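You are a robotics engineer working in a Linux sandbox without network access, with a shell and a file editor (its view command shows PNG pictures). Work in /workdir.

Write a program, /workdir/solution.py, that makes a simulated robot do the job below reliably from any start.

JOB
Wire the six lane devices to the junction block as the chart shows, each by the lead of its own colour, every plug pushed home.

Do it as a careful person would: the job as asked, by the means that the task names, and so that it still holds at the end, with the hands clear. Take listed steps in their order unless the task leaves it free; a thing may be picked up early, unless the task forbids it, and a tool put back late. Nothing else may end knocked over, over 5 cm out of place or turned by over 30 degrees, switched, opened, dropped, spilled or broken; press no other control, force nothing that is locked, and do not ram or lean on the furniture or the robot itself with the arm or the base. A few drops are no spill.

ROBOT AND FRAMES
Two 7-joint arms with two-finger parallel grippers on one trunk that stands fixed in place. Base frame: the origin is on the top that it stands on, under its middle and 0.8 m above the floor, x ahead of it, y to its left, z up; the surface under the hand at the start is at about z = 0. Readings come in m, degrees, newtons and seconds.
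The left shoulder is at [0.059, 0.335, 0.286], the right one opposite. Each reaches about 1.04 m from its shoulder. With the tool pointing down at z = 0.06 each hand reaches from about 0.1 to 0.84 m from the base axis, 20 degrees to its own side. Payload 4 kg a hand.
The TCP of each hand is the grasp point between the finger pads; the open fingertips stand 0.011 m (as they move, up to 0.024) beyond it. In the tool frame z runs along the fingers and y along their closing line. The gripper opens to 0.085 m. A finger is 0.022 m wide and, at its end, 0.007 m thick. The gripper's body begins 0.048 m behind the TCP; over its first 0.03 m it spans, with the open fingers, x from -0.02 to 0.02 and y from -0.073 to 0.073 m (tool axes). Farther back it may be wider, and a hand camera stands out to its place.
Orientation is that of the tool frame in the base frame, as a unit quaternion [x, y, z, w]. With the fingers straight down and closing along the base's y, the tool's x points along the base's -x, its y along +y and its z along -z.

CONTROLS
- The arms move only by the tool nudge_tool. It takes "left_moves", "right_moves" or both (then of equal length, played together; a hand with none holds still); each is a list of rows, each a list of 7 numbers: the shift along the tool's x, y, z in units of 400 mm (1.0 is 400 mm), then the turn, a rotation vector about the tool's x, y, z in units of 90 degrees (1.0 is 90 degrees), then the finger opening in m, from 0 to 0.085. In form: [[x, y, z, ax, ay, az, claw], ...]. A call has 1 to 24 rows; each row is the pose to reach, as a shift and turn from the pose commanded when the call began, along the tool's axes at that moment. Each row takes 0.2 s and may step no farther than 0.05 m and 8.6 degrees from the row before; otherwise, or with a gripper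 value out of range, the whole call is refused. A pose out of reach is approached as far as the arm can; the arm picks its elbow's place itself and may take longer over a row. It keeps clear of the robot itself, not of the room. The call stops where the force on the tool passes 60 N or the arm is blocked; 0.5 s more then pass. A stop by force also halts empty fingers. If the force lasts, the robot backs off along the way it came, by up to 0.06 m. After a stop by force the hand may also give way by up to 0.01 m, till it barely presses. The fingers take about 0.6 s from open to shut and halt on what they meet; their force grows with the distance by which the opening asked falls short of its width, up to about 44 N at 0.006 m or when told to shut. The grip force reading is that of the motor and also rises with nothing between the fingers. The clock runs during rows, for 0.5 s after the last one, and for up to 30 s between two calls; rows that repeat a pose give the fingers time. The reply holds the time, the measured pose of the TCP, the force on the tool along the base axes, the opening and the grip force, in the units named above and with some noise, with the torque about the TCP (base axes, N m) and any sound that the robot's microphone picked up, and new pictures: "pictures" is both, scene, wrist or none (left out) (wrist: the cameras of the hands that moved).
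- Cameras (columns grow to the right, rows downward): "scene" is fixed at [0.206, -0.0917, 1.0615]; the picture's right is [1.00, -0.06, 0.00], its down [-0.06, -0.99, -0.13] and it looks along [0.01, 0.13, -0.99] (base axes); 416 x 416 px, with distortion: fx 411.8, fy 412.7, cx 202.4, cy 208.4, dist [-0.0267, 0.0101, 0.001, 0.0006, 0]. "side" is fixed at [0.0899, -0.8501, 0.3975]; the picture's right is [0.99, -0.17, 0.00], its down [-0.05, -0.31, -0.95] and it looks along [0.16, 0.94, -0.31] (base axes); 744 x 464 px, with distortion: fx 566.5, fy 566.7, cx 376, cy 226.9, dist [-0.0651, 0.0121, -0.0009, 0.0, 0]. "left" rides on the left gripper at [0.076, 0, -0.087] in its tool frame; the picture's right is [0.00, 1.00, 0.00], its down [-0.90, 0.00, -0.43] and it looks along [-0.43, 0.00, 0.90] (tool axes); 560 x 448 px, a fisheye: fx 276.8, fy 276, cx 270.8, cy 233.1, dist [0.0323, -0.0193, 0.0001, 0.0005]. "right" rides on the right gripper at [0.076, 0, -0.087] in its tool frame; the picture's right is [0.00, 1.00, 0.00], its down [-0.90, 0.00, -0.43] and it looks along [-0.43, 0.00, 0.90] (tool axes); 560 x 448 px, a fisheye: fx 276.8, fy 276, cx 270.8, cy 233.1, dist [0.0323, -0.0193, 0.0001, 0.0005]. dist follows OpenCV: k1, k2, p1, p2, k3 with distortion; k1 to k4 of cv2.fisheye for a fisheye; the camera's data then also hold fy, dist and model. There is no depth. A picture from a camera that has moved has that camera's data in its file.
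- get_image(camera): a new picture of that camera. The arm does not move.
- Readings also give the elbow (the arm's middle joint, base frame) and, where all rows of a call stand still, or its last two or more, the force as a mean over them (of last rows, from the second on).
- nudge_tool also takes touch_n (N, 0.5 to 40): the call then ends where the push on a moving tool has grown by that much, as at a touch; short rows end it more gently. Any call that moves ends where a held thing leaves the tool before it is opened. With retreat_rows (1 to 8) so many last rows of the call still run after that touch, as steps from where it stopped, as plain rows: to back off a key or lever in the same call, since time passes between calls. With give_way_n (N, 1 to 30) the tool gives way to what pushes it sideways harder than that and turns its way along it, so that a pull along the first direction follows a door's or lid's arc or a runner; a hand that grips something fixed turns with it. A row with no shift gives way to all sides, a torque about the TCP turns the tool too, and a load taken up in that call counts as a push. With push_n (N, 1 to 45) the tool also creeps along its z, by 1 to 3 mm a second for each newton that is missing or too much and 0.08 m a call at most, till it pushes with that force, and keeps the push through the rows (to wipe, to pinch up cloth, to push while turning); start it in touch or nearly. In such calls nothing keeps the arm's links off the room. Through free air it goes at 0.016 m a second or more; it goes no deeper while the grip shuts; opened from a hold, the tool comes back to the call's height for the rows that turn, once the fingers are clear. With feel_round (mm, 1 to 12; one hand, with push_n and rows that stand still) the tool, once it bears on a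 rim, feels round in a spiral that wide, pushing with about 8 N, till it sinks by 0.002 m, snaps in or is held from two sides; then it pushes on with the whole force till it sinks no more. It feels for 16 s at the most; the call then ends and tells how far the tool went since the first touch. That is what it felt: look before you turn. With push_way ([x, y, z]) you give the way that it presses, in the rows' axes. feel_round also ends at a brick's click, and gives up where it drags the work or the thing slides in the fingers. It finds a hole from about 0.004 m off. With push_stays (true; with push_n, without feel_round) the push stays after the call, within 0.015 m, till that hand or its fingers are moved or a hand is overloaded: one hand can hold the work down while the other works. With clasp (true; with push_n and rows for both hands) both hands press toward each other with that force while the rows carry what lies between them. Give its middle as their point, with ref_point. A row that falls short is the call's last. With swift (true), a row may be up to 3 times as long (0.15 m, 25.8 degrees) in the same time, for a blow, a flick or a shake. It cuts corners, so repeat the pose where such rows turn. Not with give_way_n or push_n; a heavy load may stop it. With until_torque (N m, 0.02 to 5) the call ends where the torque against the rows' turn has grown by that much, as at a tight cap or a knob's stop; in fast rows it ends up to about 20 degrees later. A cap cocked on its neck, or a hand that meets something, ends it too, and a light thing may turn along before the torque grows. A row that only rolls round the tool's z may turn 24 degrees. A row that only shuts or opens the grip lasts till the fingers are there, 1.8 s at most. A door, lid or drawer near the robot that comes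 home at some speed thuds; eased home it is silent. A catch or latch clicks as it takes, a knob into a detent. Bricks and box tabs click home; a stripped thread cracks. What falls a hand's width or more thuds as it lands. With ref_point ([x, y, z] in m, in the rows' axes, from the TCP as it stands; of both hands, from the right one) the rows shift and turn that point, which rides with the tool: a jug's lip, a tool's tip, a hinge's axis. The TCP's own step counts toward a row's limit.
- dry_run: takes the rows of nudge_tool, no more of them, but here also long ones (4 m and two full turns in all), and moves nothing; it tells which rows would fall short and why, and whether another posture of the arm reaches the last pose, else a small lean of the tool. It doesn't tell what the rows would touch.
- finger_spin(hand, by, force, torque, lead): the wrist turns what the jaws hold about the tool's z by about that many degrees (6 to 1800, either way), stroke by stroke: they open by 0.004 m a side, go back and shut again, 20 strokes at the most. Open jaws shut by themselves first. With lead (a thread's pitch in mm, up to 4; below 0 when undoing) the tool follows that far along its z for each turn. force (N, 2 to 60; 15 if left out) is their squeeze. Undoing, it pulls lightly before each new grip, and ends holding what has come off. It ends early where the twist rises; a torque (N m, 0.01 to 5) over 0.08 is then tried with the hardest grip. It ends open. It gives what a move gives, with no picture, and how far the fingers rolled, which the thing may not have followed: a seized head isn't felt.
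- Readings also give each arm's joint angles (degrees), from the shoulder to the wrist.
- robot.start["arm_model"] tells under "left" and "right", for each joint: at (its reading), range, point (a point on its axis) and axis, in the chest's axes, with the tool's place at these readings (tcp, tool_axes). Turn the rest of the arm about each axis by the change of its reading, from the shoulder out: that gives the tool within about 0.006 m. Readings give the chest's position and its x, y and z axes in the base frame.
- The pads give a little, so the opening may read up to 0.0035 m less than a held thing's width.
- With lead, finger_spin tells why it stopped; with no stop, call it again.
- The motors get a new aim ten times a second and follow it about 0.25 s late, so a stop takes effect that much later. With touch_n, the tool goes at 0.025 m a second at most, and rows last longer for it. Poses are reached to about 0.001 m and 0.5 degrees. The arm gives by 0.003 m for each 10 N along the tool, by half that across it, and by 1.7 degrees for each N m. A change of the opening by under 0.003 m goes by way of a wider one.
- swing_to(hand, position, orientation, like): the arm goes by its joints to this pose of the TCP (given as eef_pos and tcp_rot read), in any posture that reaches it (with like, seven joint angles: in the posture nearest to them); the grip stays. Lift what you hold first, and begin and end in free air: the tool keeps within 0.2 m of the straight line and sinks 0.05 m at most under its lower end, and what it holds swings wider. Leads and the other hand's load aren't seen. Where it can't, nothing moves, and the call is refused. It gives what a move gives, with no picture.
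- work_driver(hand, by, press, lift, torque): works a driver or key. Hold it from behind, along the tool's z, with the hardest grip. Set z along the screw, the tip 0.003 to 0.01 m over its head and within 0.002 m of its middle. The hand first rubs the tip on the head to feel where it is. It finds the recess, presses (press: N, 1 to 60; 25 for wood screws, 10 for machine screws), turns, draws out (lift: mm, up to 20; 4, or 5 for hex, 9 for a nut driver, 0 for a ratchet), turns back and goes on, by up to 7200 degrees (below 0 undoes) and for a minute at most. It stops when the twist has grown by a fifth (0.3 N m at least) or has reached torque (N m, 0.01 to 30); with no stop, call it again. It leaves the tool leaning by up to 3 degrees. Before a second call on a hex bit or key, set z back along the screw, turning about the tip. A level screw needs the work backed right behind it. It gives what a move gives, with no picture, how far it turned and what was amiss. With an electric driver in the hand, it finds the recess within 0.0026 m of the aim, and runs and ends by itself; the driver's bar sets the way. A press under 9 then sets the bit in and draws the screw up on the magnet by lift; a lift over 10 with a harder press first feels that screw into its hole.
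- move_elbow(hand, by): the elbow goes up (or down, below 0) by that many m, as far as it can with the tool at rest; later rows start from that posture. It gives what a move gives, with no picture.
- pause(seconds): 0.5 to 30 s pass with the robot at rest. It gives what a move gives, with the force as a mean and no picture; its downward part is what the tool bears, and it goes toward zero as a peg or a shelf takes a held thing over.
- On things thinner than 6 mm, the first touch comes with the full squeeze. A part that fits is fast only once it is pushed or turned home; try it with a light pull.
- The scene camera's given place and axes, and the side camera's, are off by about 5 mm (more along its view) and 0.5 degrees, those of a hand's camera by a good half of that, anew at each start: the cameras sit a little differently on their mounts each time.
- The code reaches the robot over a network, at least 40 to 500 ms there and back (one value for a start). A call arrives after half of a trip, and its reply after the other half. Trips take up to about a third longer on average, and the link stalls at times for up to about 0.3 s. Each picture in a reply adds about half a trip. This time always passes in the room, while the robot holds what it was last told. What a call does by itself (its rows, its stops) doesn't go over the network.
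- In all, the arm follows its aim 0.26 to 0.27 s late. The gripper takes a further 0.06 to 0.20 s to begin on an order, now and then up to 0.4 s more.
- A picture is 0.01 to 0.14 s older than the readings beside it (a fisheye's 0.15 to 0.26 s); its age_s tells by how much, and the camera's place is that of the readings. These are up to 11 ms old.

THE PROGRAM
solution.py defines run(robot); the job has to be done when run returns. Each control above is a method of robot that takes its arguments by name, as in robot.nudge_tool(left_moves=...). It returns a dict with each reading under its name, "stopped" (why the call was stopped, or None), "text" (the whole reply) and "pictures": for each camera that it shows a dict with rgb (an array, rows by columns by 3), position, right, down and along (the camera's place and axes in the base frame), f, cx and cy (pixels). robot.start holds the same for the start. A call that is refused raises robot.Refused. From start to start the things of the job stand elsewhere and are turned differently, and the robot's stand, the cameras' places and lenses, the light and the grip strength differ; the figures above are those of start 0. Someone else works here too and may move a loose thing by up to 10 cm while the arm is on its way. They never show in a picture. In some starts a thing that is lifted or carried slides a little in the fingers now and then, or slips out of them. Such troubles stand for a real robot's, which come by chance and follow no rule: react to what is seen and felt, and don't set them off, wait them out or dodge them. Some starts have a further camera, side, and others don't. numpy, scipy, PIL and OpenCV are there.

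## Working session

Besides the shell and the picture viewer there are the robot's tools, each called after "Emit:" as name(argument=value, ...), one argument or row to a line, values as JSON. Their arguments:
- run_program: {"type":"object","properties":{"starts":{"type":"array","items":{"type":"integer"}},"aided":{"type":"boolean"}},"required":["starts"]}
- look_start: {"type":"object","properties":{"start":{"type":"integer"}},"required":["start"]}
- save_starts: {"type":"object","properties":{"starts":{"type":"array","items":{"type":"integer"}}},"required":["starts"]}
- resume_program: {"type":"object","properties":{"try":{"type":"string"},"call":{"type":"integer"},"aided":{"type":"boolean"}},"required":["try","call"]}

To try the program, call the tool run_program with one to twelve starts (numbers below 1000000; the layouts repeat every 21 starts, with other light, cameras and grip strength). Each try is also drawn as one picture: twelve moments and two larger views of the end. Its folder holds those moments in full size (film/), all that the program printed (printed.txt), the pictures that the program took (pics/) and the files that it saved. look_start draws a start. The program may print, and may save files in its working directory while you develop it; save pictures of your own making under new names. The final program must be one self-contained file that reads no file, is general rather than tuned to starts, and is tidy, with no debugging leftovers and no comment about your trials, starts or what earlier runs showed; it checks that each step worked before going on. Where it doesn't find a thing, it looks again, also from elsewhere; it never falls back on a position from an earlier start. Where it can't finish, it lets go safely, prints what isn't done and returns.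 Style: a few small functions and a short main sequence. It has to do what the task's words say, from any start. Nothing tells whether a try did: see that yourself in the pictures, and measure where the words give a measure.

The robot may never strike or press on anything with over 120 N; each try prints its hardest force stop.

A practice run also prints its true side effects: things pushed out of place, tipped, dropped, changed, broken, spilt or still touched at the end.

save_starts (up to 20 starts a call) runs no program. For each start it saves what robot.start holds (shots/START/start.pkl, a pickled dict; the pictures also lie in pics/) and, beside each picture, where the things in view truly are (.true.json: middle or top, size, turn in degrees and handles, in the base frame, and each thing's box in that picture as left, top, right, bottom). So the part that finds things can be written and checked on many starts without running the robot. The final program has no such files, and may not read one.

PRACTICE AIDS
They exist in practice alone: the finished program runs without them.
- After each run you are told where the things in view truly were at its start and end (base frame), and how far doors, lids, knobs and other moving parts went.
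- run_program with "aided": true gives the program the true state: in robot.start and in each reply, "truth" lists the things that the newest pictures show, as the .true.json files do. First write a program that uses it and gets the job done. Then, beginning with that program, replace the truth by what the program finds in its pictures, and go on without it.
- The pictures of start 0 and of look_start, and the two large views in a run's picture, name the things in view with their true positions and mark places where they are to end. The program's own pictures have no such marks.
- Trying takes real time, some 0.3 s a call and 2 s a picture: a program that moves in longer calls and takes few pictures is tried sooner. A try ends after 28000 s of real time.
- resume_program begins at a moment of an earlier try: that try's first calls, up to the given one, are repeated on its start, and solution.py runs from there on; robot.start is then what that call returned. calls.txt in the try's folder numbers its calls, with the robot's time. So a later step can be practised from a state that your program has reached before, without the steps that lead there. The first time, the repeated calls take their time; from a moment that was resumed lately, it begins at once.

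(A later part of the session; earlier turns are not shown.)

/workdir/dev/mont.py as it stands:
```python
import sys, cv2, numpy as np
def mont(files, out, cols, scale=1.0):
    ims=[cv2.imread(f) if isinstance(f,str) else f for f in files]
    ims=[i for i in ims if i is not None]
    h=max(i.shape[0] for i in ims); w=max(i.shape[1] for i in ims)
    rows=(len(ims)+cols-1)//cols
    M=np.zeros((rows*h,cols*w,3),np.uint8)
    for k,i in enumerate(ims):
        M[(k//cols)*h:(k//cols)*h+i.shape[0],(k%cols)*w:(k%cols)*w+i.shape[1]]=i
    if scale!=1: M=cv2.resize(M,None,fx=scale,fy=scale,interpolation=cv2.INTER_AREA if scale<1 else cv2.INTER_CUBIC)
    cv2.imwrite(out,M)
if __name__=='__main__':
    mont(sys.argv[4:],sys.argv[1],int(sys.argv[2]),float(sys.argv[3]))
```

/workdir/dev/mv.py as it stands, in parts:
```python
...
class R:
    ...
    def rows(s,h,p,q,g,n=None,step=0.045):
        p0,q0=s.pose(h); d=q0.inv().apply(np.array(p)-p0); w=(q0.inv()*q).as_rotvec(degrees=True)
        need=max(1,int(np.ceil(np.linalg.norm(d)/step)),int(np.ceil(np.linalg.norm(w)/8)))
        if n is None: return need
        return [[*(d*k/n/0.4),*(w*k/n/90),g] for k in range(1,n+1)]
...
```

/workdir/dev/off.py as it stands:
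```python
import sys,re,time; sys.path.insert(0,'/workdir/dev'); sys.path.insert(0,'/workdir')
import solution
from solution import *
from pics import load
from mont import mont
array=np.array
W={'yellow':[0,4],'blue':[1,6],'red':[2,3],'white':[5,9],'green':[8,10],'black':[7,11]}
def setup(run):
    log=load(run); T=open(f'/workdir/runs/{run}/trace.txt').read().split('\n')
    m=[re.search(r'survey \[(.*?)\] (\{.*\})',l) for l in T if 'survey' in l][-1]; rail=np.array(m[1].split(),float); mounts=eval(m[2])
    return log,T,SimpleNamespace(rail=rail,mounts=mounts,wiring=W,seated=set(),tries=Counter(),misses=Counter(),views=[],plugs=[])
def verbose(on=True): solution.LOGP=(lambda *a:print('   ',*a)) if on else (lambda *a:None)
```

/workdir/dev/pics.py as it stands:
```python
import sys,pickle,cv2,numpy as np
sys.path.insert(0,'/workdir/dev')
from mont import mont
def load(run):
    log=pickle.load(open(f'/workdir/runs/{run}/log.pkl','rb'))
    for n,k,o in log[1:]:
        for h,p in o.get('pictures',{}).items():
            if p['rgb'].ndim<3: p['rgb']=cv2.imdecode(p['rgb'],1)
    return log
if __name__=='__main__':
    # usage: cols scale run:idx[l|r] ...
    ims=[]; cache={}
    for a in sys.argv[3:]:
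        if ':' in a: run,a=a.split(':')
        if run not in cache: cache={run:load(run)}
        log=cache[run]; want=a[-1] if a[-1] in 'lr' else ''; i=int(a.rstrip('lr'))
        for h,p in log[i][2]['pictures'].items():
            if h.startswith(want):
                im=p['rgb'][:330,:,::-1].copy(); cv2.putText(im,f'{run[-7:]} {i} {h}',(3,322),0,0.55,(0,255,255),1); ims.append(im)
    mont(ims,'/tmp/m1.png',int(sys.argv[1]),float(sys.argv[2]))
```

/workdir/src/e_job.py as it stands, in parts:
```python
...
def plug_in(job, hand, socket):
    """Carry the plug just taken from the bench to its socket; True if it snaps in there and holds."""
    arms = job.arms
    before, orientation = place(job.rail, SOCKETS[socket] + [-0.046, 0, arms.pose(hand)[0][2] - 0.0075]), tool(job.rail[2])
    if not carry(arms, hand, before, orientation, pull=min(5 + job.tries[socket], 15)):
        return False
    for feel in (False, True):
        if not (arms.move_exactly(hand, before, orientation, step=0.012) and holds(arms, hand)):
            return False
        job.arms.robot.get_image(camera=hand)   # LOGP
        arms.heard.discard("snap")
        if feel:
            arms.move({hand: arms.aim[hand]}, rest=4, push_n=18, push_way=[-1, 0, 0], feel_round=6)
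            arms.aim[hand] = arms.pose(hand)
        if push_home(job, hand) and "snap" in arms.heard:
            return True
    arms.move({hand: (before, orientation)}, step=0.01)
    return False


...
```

```bash
cd /workdir && grep -e '^\[2[6-9][0-9] ' runs/016_start74/trace.txt | grep -e 'home? [67]' -e plugs -e FELT -e STOP| cut -c1-200; grep -A14 '>>> black 7' runs/016_start74/trace.txt | head -14 | grep -e push -e pull;  python3 - <<'E'
import sys; sys.path.insert(0,'dev')
from pics import load
for r,a,b in (('016_start74',265,305),('016_start64',136,340),('016_start66',237,412)):
    log=load(r)
    print(r,[(i,''.join(h[0] for h in l[2].get('pictures',{}))) for i,l in enumerate(log) if l[2].get('pictures') and a<=i<=b])
    if r[-2:]=='74':
        for i in range(271,277): print(i,log[i][2]['right_eef_pos'],log[i][2]['right_ft_force'],log[i][2]['right_gripper_width'])
E
python3 dev/pics.py 2 1.4 016_start74:271 292 304r
```

```text
[263 618s] STOP stopped in row 2 (left hand): the force on the tool changed by as much as was asked; the commanded pose now lies on the row's line, as far along as the tool got
[270 631s] home? 6 blue blue 0.68 [ 0.0007 -0.0004 -3.6726] [0.68 0.03 6.39 0.1  0.1 ]
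[270 631s] home? 7 black blue 0.23 [0.0004 0.0004 1.8462] [0.65 0.57 1.23 0.27 0.26]
[274 640s] STOP stopped in row 1 (right hand): the force on the tool changed by as much as was asked; the commanded pose now lies on the row's line, as far along as the tool got
[276 645s] FELT 7 False
[277 648s] plugs 
[278 655s] plugs 
[279 662s] plugs bla(339,-252,-52)44
[280 670s] plugs bla(486,-91,-160)54
[296 703s] STOP stopped in row 1 (right hand): the force on the tool changed by as much as was asked; the commanded pose now lies on the row's line, as far along as the tool got
[298 706s] STOP stopped in row 1 (right hand): the force on the tool changed by as much as was asked; the commanded pose now lies on the row's line, as far along as the tool got
[299 708s] STOP stopped in row 1 (right hand): the force on the tool changed by as much as was asked; the commanded pose now lies on the row's line, as far along as the tool got
[178 422s] push [-0.0159 -0.0516  0.0521] [ 0.1 -0.1 -3. ] snap
[180 425s] pull True 0.5 [-6.3 -2.7 -3.2] [ 6.3 -1.  -6.5] None
[181 426s] pull True again 0.0 [-9.4 -2.3 -2.3]
[182 428s] pull True rest 0.2 [-2.5  0.5 -4.3]
016_start74 [(270, 'rl'), (277, 'rl'), (278, 'rl'), (279, 'rl'), (280, 'rl'), (285, 'r'), (289, 'r'), (292, 'r'), (303, 'rl'), (304, 'rl')]
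271 [0.4666, -0.0936, 0.1131] [-0.5, 0.5, 0.6] 0.0242
272 [0.4733, -0.0942, 0.0788] [0.3, 0.1, 0.0] 0.0242
273 [0.478, -0.0898, 0.0771] [-0.5, 0.7, -0.3] 0.0242
274 [0.4777, -0.0883, 0.0545] [0.9, 0.4, -0.3] 0.0242
275 [0.4777, -0.0884, 0.0547] [1.0, 0.3, -1.1] 0.0242
276 [0.4738, -0.0879, 0.1097] [0.0, 0.3, -0.7] 0.0242
016_start64 [(136, 'rl'), (140, 'r'), (153, 'rl'), (157, 'r'), (167, 'rl'), (171, 'r'), (180, 'r'), (188, 'rl'), (192, 'r'), (199, 'r'), (203, 'rl'), (207, 'r'), (217, 'r'), (225, 'rl'), (232, 'rl'), (236, 'r'), (249, 'rl'), (253, 'r'), (259, 'rl'), (263, 'r'), (272, 'r'), (276, 'rl'), (280, 'l'), (290, 'l'), (298, 'rl'), (302, 'l'), (315, 'rl'), (319, 'l'), (332, 'rl'), (340, 'rl')]
016_start66 [(237, 'rl'), (241, 'l'), (252, 'rl'), (253, 'rl'), (257, 'r'), (260, 'r'), (263, 'r'), (266, 'r'), (267, 'rl'), (268, 'rl'), (269, 'rl'), (273, 'l'), (276, 'l'), (279, 'l'), (282, 'l'), (283, 'rl'), (284, 'rl'), (285, 'rl'), (289, 'l'), (292, 'l'), (296, 'l'), (300, 'l'), (314, 'rl'), (318, 'l'), (330, 'l'), (335, 'l'), (344, 'rl'), (351, 'rl'), (355, 'l'), (367, 'rl'), (371, 'l'), (382, 'rl'), (386, 'l'), (396, 'l'), (404, 'rl'), (412, 'rl')]
```

```bash
cd /workdir && python3 dev/pics.py 3 0.95 016_start64:140 153r 157 192 207 217 225r 236 302 315l 319 332l
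```

```text
(no output)
```

View /tmp/m1.png

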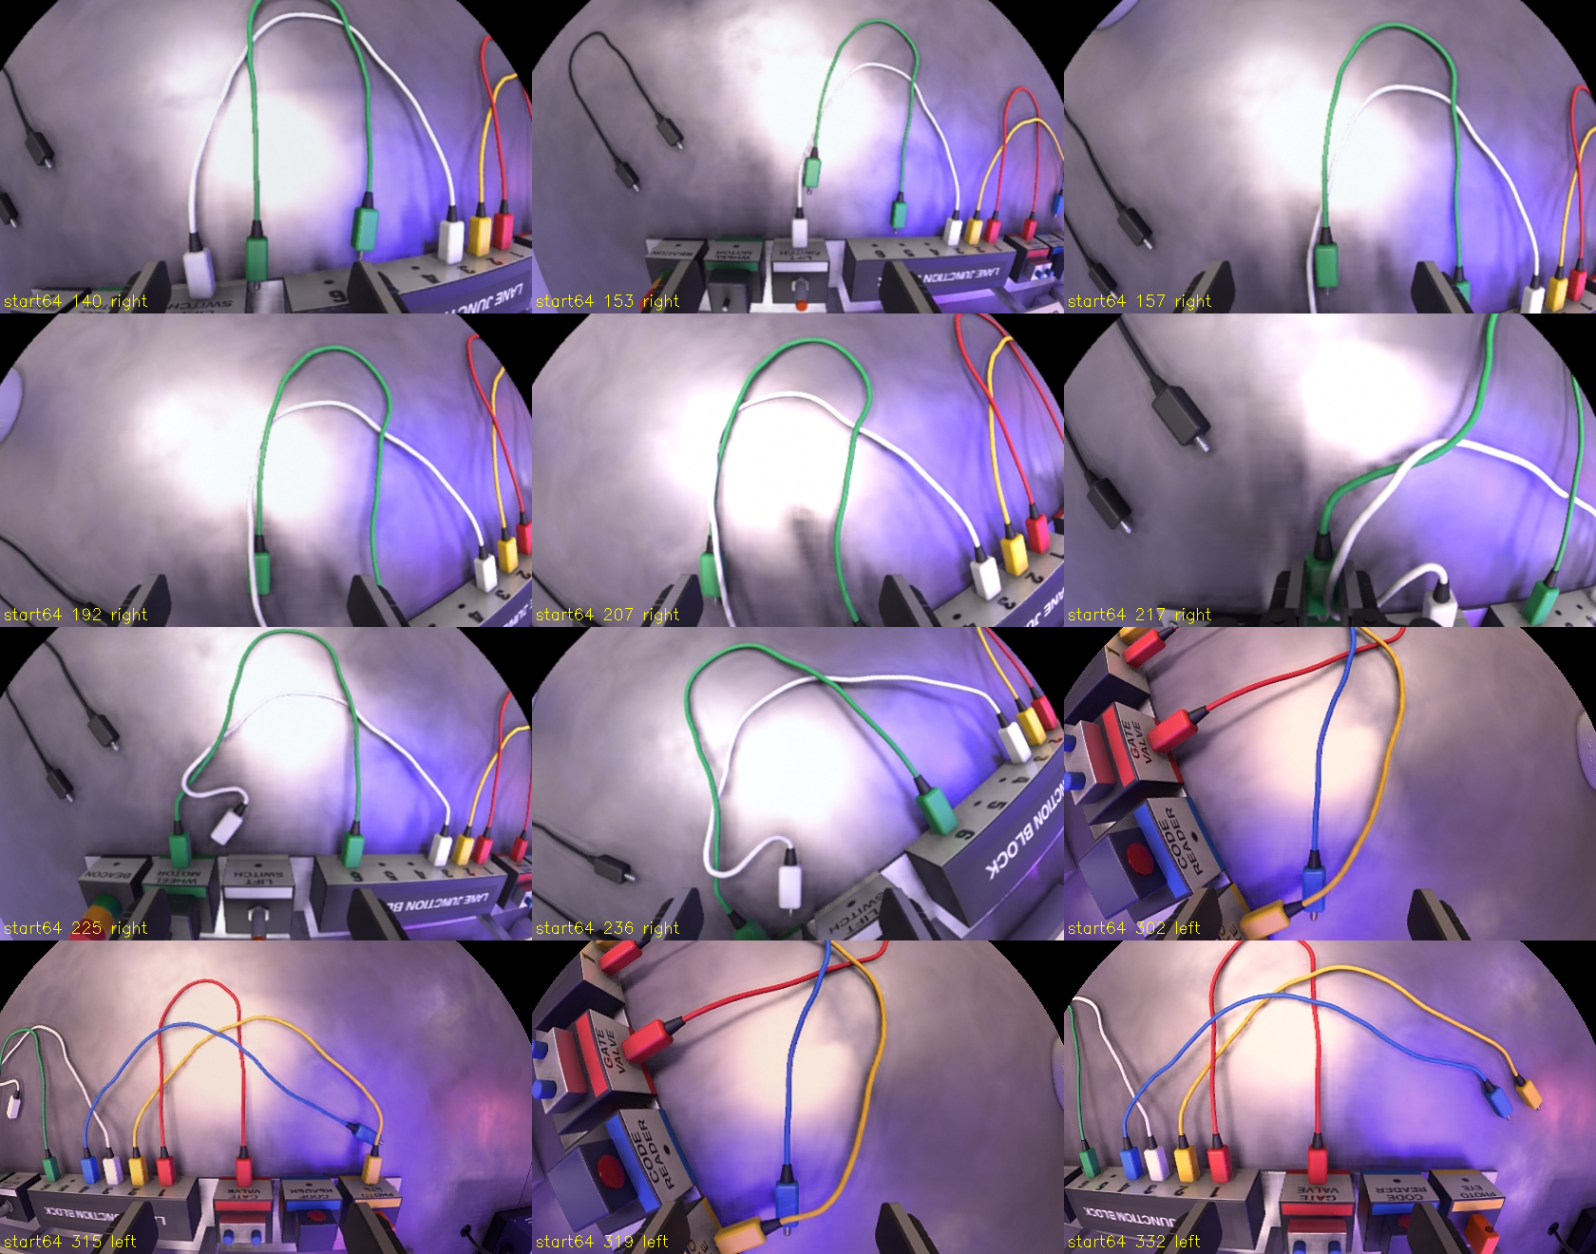

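```bash
cd /workdir && python3 - <<'E'
import sys; sys.path.insert(0,'dev')
from pics import load
for r,h,a,b in (('016_start64','right',144,149),('016_start63','right',208,213),('016_start63','right',261,276),('016_start66','left',305,310)):
    log=load(r); print(r)
    for i in range(a,b):
        o=log[i][2]
        if h+'_eef_pos' in o: print(i,o[h+'_eef_pos'],o[h+'_ft_force'],o[h+'_torque'],o[h+'_gripper_width'],(o['stopped'] or '')[:18],o.get('heard'))
E
python3 dev/pics.py 3 0.95 016_start63:204 217r 221 256 265 016_start66:241 253l 300 318 330 355 386
```

```text
016_start64
144 [0.4323, -0.1229, 0.0307] [0.1, -0.2, 0.1] [0.01, -0.01, 0.01] 0.0244  None
145 [0.4322, -0.1229, 0.0307] [-0.7, -0.4, 0.6] [0.0, 0.02, 0.0] 0.016  None
146 [0.4309, -0.1224, 0.0803] [0.8, -0.1, -0.3] [-0.04, -0.02, -0.01] 0.016  None
147 [0.4299, -0.1254, 0.0808] [-0.4, 0.5, 0.4] [0.02, -0.01, 0.0] 0.016 stopped in row 1 ( None
148 [0.4307, -0.1254, 0.0794] [-0.2, 0.9, 0.5] [0.04, 0.02, 0.01] 0.016  None
016_start63
208 [0.284, -0.0519, 0.0309] [0.2, -0.1, -0.1] [-0.02, 0.0, 0.0] 0.0244  None
209 [0.284, -0.0519, 0.0308] [-0.2, -0.4, 0.1] [-0.01, 0.01, 0.01] 0.0161  None
210 [0.2841, -0.0523, 0.0817] [1.1, 0.4, -1.0] [0.0, 0.0, 0.01] 0.0161  None
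211 [0.3475, -0.1176, 0.0804] [-0.4, 2.0, -0.9] [0.04, 0.01, 0.05] 0.0161 stopped in row 7 ( None
212 [0.3475, -0.1174, 0.08] [-0.6, 1.2, -0.9] [0.02, 0.02, 0.02] 0.0161  None
016_start63
261 [0.3235, -0.0614, 0.0292] [0.4, -0.5, 0.2] [-0.01, 0.01, -0.06] 0.0157  None
262 [0.3239, -0.0624, 0.0798] [-0.3, 0.0, -0.4] [0.01, 0.0, 0.0] 0.0157  None
263 [0.3555, -0.1261, 0.0791] [0.0, 0.6, 0.1] [0.02, 0.02, -0.02] 0.0157  None
264 [0.3542, -0.1257, 0.0509] [-0.3, 0.6, 0.2] [-0.02, 0.01, 0.01] 0.0157  None
266 [0.3807, -0.1249, 0.0511] [-2.2, 1.4, 1.7] [0.0, -0.01, -0.04] 0.0157 stopped in row 2 ( None
267 [0.3807, -0.1251, 0.051] [-7.7, 1.7, 2.0] [0.03, 0.05, 0.02] 0.0157  None
268 [0.3795, -0.1249, 0.0507] [6.4, 0.3, -4.0] [0.02, -0.08, 0.04] 0.0157  None
269 [0.3799, -0.1251, 0.0511] [-11.1, 0.5, 5.4] [0.05, 0.15, 0.01] 0.0157  None
270 [0.3796, -0.125, 0.0508] [3.2, 0.8, -1.4] [0.0, 0.01, 0.0] 0.0157  None
271 [0.3532, -0.1252, 0.0514] [-1.1, 0.0, -0.3] [-0.02, 0.01, -0.01] 0.0157  None
273 [0.3832, -0.1249, 0.0535] [-1.4, 0.4, -0.9] [0.02, -0.06, -0.04] 0.0157 stopped in row 5 ( None
274 [0.3834, -0.1248, 0.0537] [-1.8, 0.8, -0.7] [0.02, 0.03, -0.01] 0.0157 stopped in row 1 ( None
275 [0.3833, -0.1248, 0.0537] [-6.7, -0.3, 1.9] [0.04, 0.07, 0.0] 0.0157  None
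016_start66
305 [0.3227, 0.2589, 0.0301] [0.8, -0.5, 0.1] [-0.01, 0.0, 0.01] 0.0243  None
306 [0.3228, 0.2584, 0.03] [0.5, -0.8, 0.3] [-0.01, -0.06, 0.0] 0.0159  None
307 [0.3233, 0.2581, 0.0799] [0.1, 0.0, -1.9] [0.0, 0.03, 0.03] 0.0159  None
308 [0.343, 0.0446, 0.0778] [-0.2, 3.7, -0.9] [0.05, 0.0, 0.04] 0.0159 stopped in row 8 ( None
309 [0.3436, 0.0444, 0.0806] [-0.7, 4.7, -1.5] [0.05, 0.04, 0.02] 0.0159  None
```

View /tmp/m1.png

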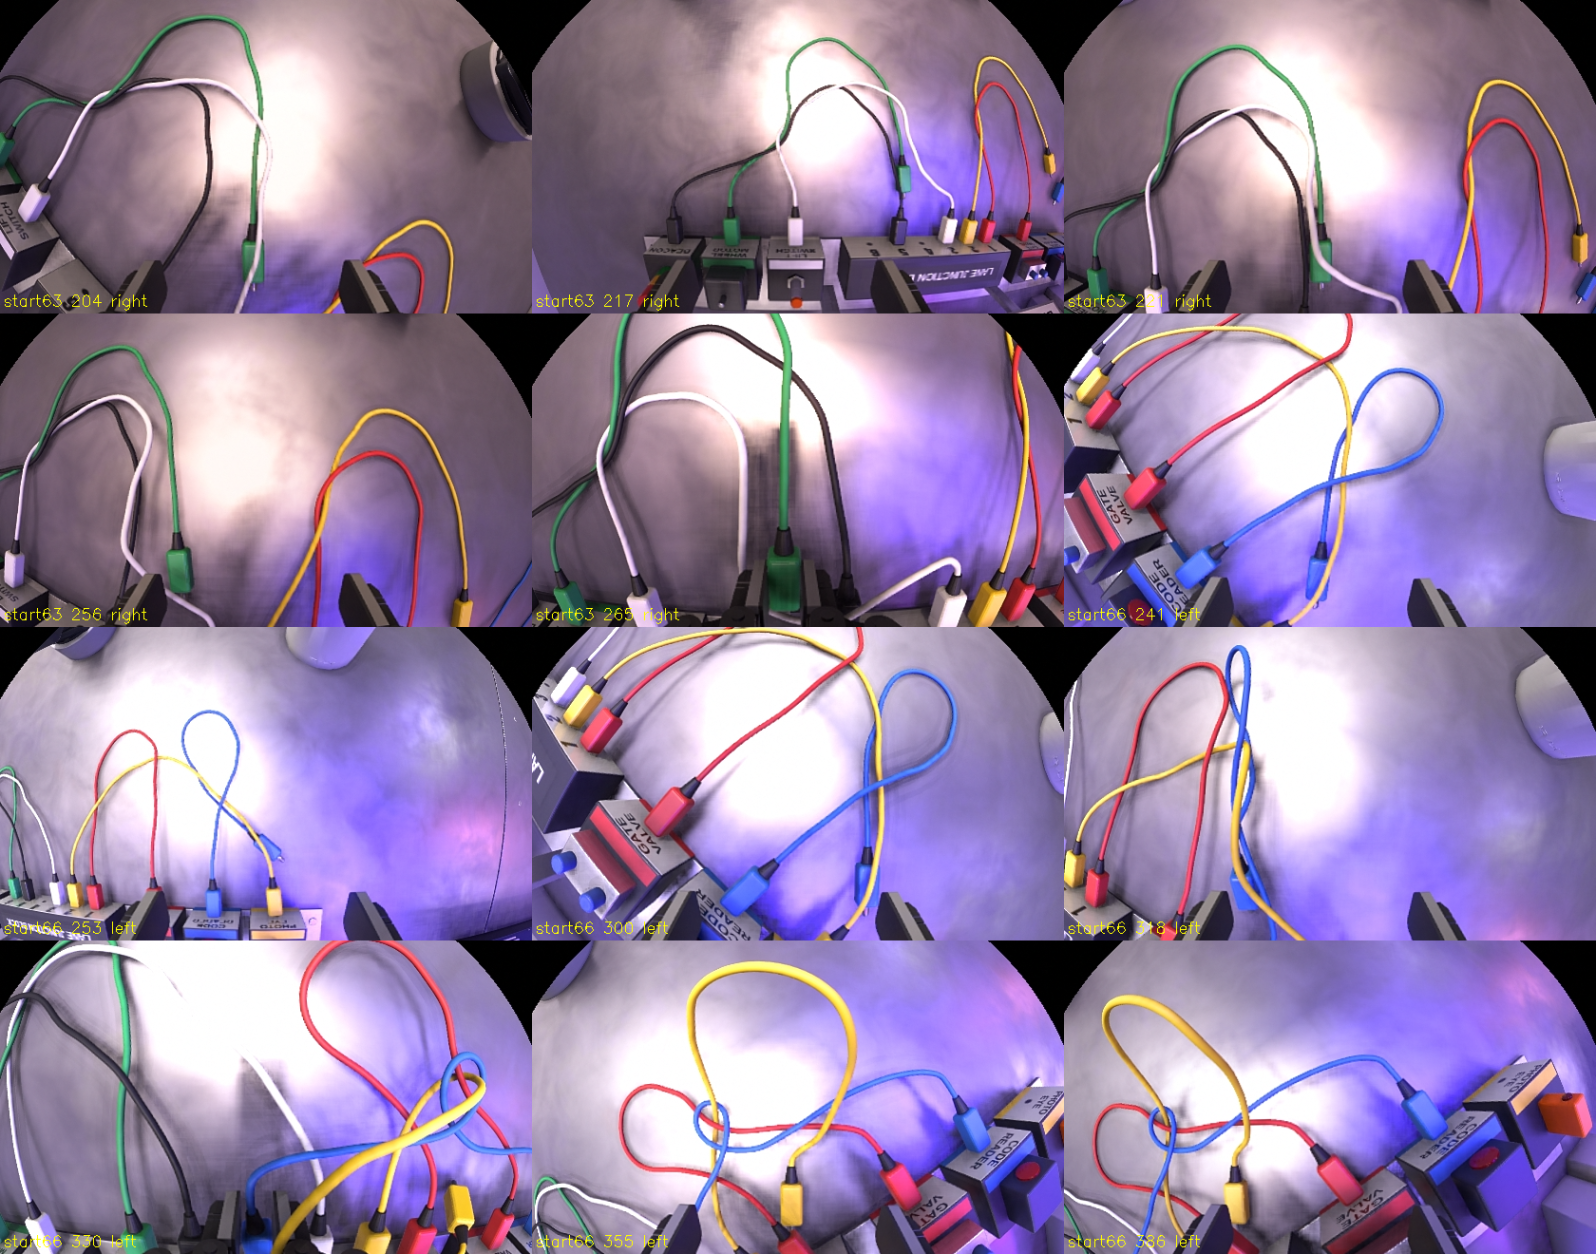

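```bash
cd /workdir && cat > /tmp/c.py <<'E'
import sys; sys.path.insert(0,'/workdir/dev')
from off import *
verbose(False); rows=[]
for run in sys.argv[1:]:
    try: log,T,job=setup(run)
    except Exception: continue
    blocks=' \n'.join(T).split('>>> ')[1:]
    for b in blocks:
        col=b.split()[0]
        m=re.search(r'\[(\d+) \d+s\] pick \[.*?\] (\S+)',b)
        if not m or abs(float(m[2])-0.016)>0.0025: continue
        i=int(m[1]); e=re.search(r'entry \[(.*?)\] (\S+) behind (\S+) Grip\(hand=\'(\w+)',b); off=np.array(e[1].split(),float); best=int(re.search(r'best \[(-?\d+)',b)[1]); miss=int(re.search(r'misses (\d)',b)[1])
        met=best-400*np.linalg.norm(off)-20*miss*(np.linalg.norm(off)<0.025); h=e[4]
        stopped=any(log[k][2]['stopped'] for k in (i+1,i+2)); pop='HEARD pop' in b.split(' plugs ')[0]
        pic=next((k for k in range(i,i+9) if log[k][0]=='get_image'),None)
        rows.append((met,run[1:3]+'.'+run[-2:],i,col,off.tolist(),e[2],stopped,pop,log[pic][2]['pictures'][h] if pic else None))
rows.sort(key=lambda r:-r[0]); ims=[]
for r in rows:
    if r[0]>12 or r[6] or r[7]: print(round(r[0]),*r[1:8])
    if r[8] is not None and len(ims)<40:
        p=r[8]; cx,cy=int(p['cx']),int(p['cy']); im=cv2.resize(p['rgb'][cy-30:cy+100,cx-50:cx+50,::-1],None,fx=1.5,fy=1.5); cv2.putText(im,f'{r[1]} {r[2]} m{r[0]:.0f}',(2,12),0,0.42,(0,255,255),1); ims.append(im)
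print(len(rows)); mont(ims,'/tmp/m1.png',10,1)
E
python3 /tmp/c.py $(cd runs; ls -d 014* 016*)
```

```text
128 16.66 324 blue [-0.016, 0.0] 0.024 False True
118 16.66 306 blue [-0.012, 0.0] 0.024 True False
30 16.66 392 yellow [-0.028, 0.0] 0.024 False True
15 16.71 59 yellow [0.0, 0.0] 0.024 False False
13 16.64 213 green [-0.016, 0.0] 0.024 False True
13 16.72 62 white [-0.016, -0.0] 0.024 False False
12 16.63 369 green [0.052, 0.014] 0.0 False False
8 16.74 297 black [-0.028, 0.0] 0.024 True False
5 16.66 361 yellow [-0.016, -0.0] 0.024 True False
3 16.63 209 green [-0.024, -0.0] 0.024 True False
3 16.64 325 blue [-0.056, 0.0] 0.024 True True
2 16.66 376 yellow [-0.012, 0.0] 0.024 True False
0 16.64 241 white [-0.032, -0.0] 0.024 True False
0 14.55 111 green [0.0, 0.0] 0.024 False True
0 14.56 123 black [0.0, 0.0] 0.024 False True
0 14.65 182 black [0.0, 0.0] 0.024 False True
0 16.64 307 blue [-0.048, -0.0] 0.024 True False
0 16.64 145 green [-0.008, -0.0] 0.024 True False
285
```

View /tmp/m1.png

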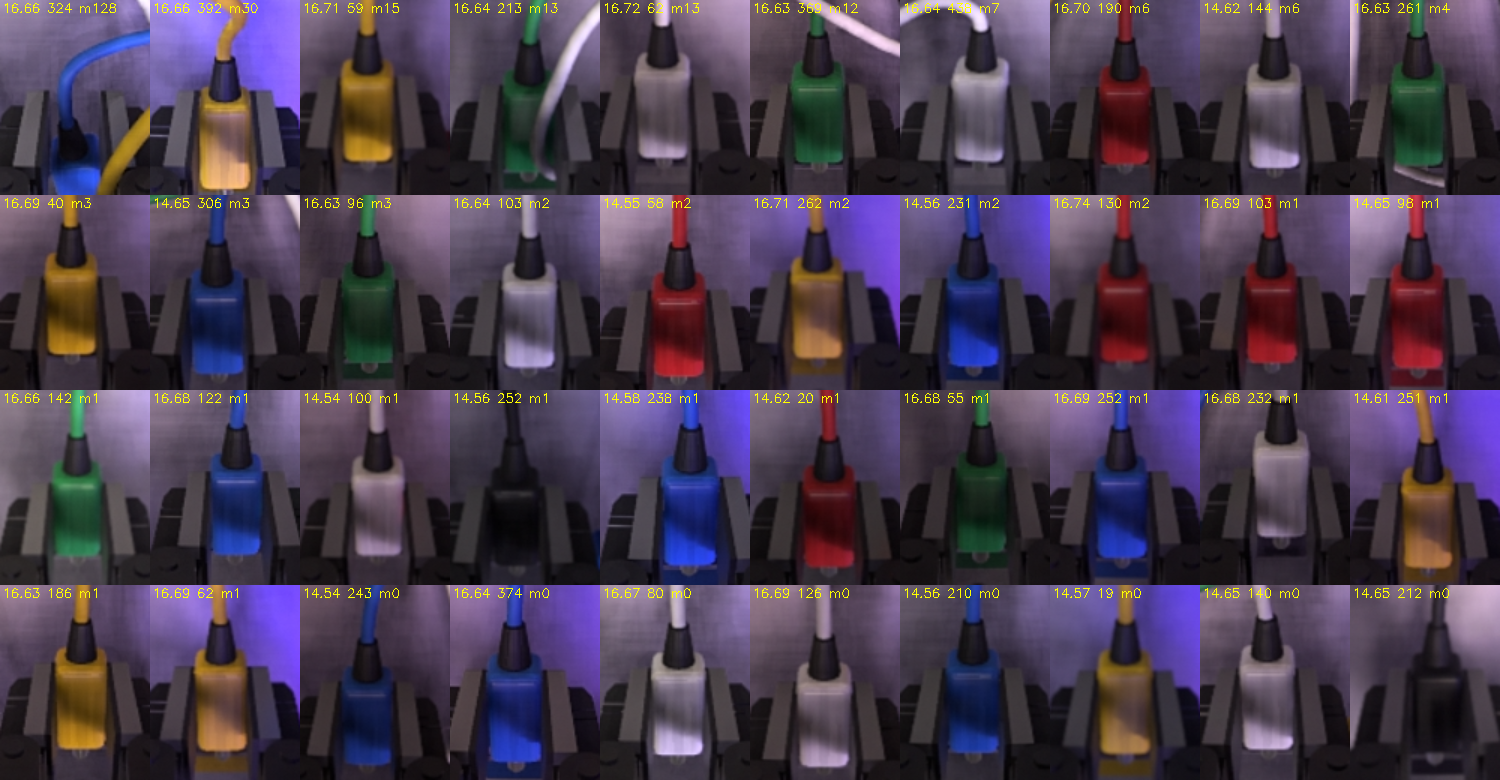

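```bash
cd /workdir; wc -l src/*.py; cat src/a_head.py src/d_arms.py
```

```text
  105 src/a_head.py
   59 src/b2_chart.py
   61 src/b_rail.py
  151 src/c_plugs.py
   82 src/d_arms.py
  498 src/e_job.py
  956 total
"""Wire six lane devices to their junction block as the chart shows."""
from collections import Counter, deque, namedtuple
from functools import lru_cache
from itertools import permutations, product
from types import SimpleNamespace

import cv2
import numpy as np
from scipy.ndimage import maximum_filter
from scipy.optimize import least_squares, linear_sum_assignment
from scipy.spatial.transform import Rotation

HANDS = {"left": 1, "right": -1}
SHOULDER = np.array([0.059, 0.335, 0.286])
UPPER_ARM, FOREARM, WRIST = 0.421, 0.314, 0.31   # the last from the wrist's middle to the TCP
POSTURE = [-25, 25, -65, 125, 35, 50, 120]       # joint angles with room to move all over the bench
OPEN, GAP, SHUT = 0.085, 0.024, 0.0              # GAP clears a plug and fits between two plugs in the block
CARRY_Z = 0.08
STIFFNESS = 1600                                 # N/m, of the arm across the tool
UP = np.array([0.0, 0.0, 1.0])

# The rail's frame: x into the socket faces, y to the left, origin on the bench under the block's middle.
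SOCKET_Y = np.array([310, 240, 170, 85, 51, 17, -17, -51, -85, -170, -240, -310]) / 1000
SOCKET_Z = 0.03
SOCKETS = np.c_[np.zeros(12), SOCKET_Y, np.full(12, SOCKET_Z)]
DEVICES = [0, 1, 2, 9, 10, 11]
PORTS = [3, 4, 5, 6, 7, 8]
CHART_ROW = np.array([0.108, 0, 0.274])          # the middle of the chart's first row
CHART_DOWN = -np.array([0.259, 0, 0.966])
LAMP = np.array([[-0.41, 0.52, 0.7], [-0.31, 1.5, 0.8]])   # corners of the gantry's lamp, near the left elbow
SWATCH_Y, PAPER_Y, DIGIT_Y = -0.01, -0.118, -0.156

HUES = {"red": -5, "yellow": 48, "green": 135, "blue": 215}
COLOURS = [*HUES, "white", "black"]
DEBUG = {}

Plug = namedtuple("Plug", "pose colour rgb trust")
Grip = namedtuple("Grip", "hand lean flip")
Entry = namedtuple("Entry", "path opening behind")   # behind: how far from the plug its cord is taken, or 0


class Trouble(Exception):
    """A step that the job cannot do without has failed."""


def turn(yaw=0.0, pitch=0.0):
    return Rotation.from_euler("ZY", np.stack(np.broadcast_arrays(yaw, pitch), -1), degrees=True)


def tool(yaw=0.0, lean=0.0):
    """Fingers down, camera behind; a lean above 0 takes the wrist back."""
    return turn(yaw, 180 - lean)


def place(pose, points):
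    """Points of a frame that stands on the bench at (x, y, yaw), in the base frame."""
    return np.asarray(points, float) @ turn(pose[2]).as_matrix().T + [pose[0], pose[1], 0]


def seen_from(pose, points):
    """The reverse of `place`."""
    return (points - [pose[0], pose[1], 0]) @ turn(pose[2]).as_matrix()


def grid(corner, across, down, columns, rows):
    u, v = np.meshgrid(np.arange(columns), np.arange(rows))
    return np.asarray(corner) + u[..., None] * across + v[..., None] * down


def unit(v):
    return v / (np.linalg.norm(v, axis=-1, keepdims=True) + 1e-12)


# ---------------------------------------------------------------- cameras

class View:
    """A hand camera's picture; `mount` corrects its stated place and axes."""

    def __init__(self, picture, mount=np.zeros(6)):
        self.picture, self.rgb = picture, picture["rgb"].astype(np.float32)
        stated = np.array([picture["right"], picture["down"], picture["along"]], float)
        self.eye = picture["position"] + mount[:3] @ stated
        self.axes = Rotation.from_rotvec(mount[3:]).as_matrix().T @ stated

    def pixels(self, points):
        p, k = self.picture, self.picture["dist"]
        seen = (points - self.eye) @ self.axes.T
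        radius = np.hypot(seen[..., 0], seen[..., 1]) + 1e-12
        angle = np.arctan2(radius, seen[..., 2])
        scale = angle * np.polyval([k[3], k[2], k[1], k[0], 1], angle * angle) / radius
        return seen[..., :2] * scale[..., None] * [p["f"], p["fy"]] + [p["cx"], p["cy"]]

    def colours(self, points):
        """The picture's colours at a two-dimensional array of points."""
        return cv2.remap(self.rgb, self.pixels(points).astype(np.float32), None, cv2.INTER_LINEAR)

    def shows(self, points):
        """Which points lie inside the lens's circle and are not hidden by the hand's own open fingers."""
        p, (u, v) = self.picture, np.moveaxis(self.pixels(points), -1, 0)
        rows, columns = p["rgb"].shape[:2]
        across, down = (u - p["cx"]) / p["f"], (v - p["cy"]) / p["fy"]
        fingers = down > np.interp(abs(across), [0.17, 0.25, 0.27, 0.5, 0.62, 1.0], [0.55, 0.3, 0.1, 0.1, 0.28, 0.4])
        return (np.hypot(across, down) < 1.04) & ~fingers & (u > 2) & (u < columns - 3) & (v > 2) & (v < rows - 3)


# ---------------------------------------------------------------- arms

class Arms:
    """Moves the hands to poses in the base frame and keeps the newest readings."""

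    def __init__(self, robot):
        self.robot, self.reply = robot, robot.start
        self.aim = {hand: self.pose(hand) for hand in HANDS}
        self.opening, self.heard = dict.fromkeys(HANDS, OPEN), set()

    def read(self, hand, name):
        return np.array(self.reply[f"{hand}_{name}"])

    def pose(self, hand):
        return self.read(hand, "eef_pos"), Rotation.from_quat(self.read(hand, "tcp_rot"))

    def way(self, hand, position, orientation):
        """The shift and the turn from the commanded pose to this one, in the tool's axes."""
        back = self.aim[hand][1].inv()
        return np.r_[back.apply(position - self.aim[hand][0]), (back * orientation).as_rotvec(degrees=True)]

    def row(self, hand, way):
        return [*map(float, way / ([0.4] * 3 + [90] * 3)), self.opening[hand]]

    def reaches(self, hand, poses):
        rows = [self.row(hand, self.way(hand, *pose)) for pose in poses]
        return "fall short" not in self.robot.dry_run(**{f"{hand}_moves": rows})["text"]

    def move(self, goals, step=0.035, rest=0, pictures="none", **options):
        """Take hands straight to {hand: (position, orientation)}; True if nothing cut the move short."""
        ways = {hand: self.way(hand, *goal) for hand, goal in goals.items()}
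        count = max(max(np.linalg.norm(way[:3]) / step, np.linalg.norm(way[3:]) / 7) for way in ways.values())
        if count > 18:
            half = {hand: ((self.aim[hand][0] + goals[hand][0]) / 2,
                           self.aim[hand][1] * Rotation.from_rotvec(way[3:] / 2, degrees=True)) for hand, way in ways.items()}
            return self.move(half, step, **options) and self.move(goals, step, rest, pictures, **options)
        shares = np.r_[np.linspace(0, 1, int(count) + 2)[1:], np.ones(rest)]
        rows = {f"{hand}_moves": [self.row(hand, share * way) for share in shares] for hand, way in ways.items()}
        self.reply = self.robot.nudge_tool(**rows, pictures=pictures, **options)
        self.heard |= {sound for sound in ("snap", "pop") if sound in str(self.reply.get("heard"))}
        done = not self.reply["stopped"] and "out of reach" not in self.reply["text"]
        self.aim.update(goals if done else {hand: self.pose(hand) for hand in goals})
        return done

    def move_exactly(self, hand, position, orientation, **options):
        for _ in range(3):
            if not self.move({hand: (position, orientation)}, rest=1, **options):
                return False
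            if np.linalg.norm(self.pose(hand)[0] - position) < 0.0018:
                break
            self.aim[hand] = self.pose(hand)
        return True

    def shift(self, hand, by, **options):
        return self.move({hand: (self.aim[hand][0] + by, self.aim[hand][1])}, **options)

    def grip(self, hand, opening):
        """Open or shut the fingers; gives the width at which they stand."""
        self.opening[hand] = opening
        self.move({hand: self.aim[hand]}, rest=1)
        return self.read(hand, "gripper_width")

    def swing(self, hand, position, orientation):
        self.reply = self.robot.swing_to(hand=hand, position=position.tolist(), orientation=orientation.as_quat().tolist(), like=POSTURE)
        self.aim[hand] = self.pose(hand)

    def unwind(self, hand):
        """An arm that has passed over its shoulder has little room left: swing it back."""
        if abs(self.read(hand, "joint angles")[0]) > 100:
            self.swing(hand, *self.aim[hand])

    def look(self, frame, x, y, z, yaw=0, lean=0):
        """[(hand, picture)] from mirrored poses in a frame that stands on the bench."""
        self.opening = dict.fromkeys(HANDS, OPEN)
        goals = {hand: (place(frame, [x, side * y, z]), tool(frame[2] + side * yaw, lean)) for hand, side in HANDS.items()}
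        self.move(goals, rest=3, pictures="wrist")
        return [(hand, self.picture(hand)) for hand in HANDS]

    def picture(self, hand):
        return self.reply["pictures"].get(hand) or self.robot.get_image(camera=hand)["pictures"][hand]
```

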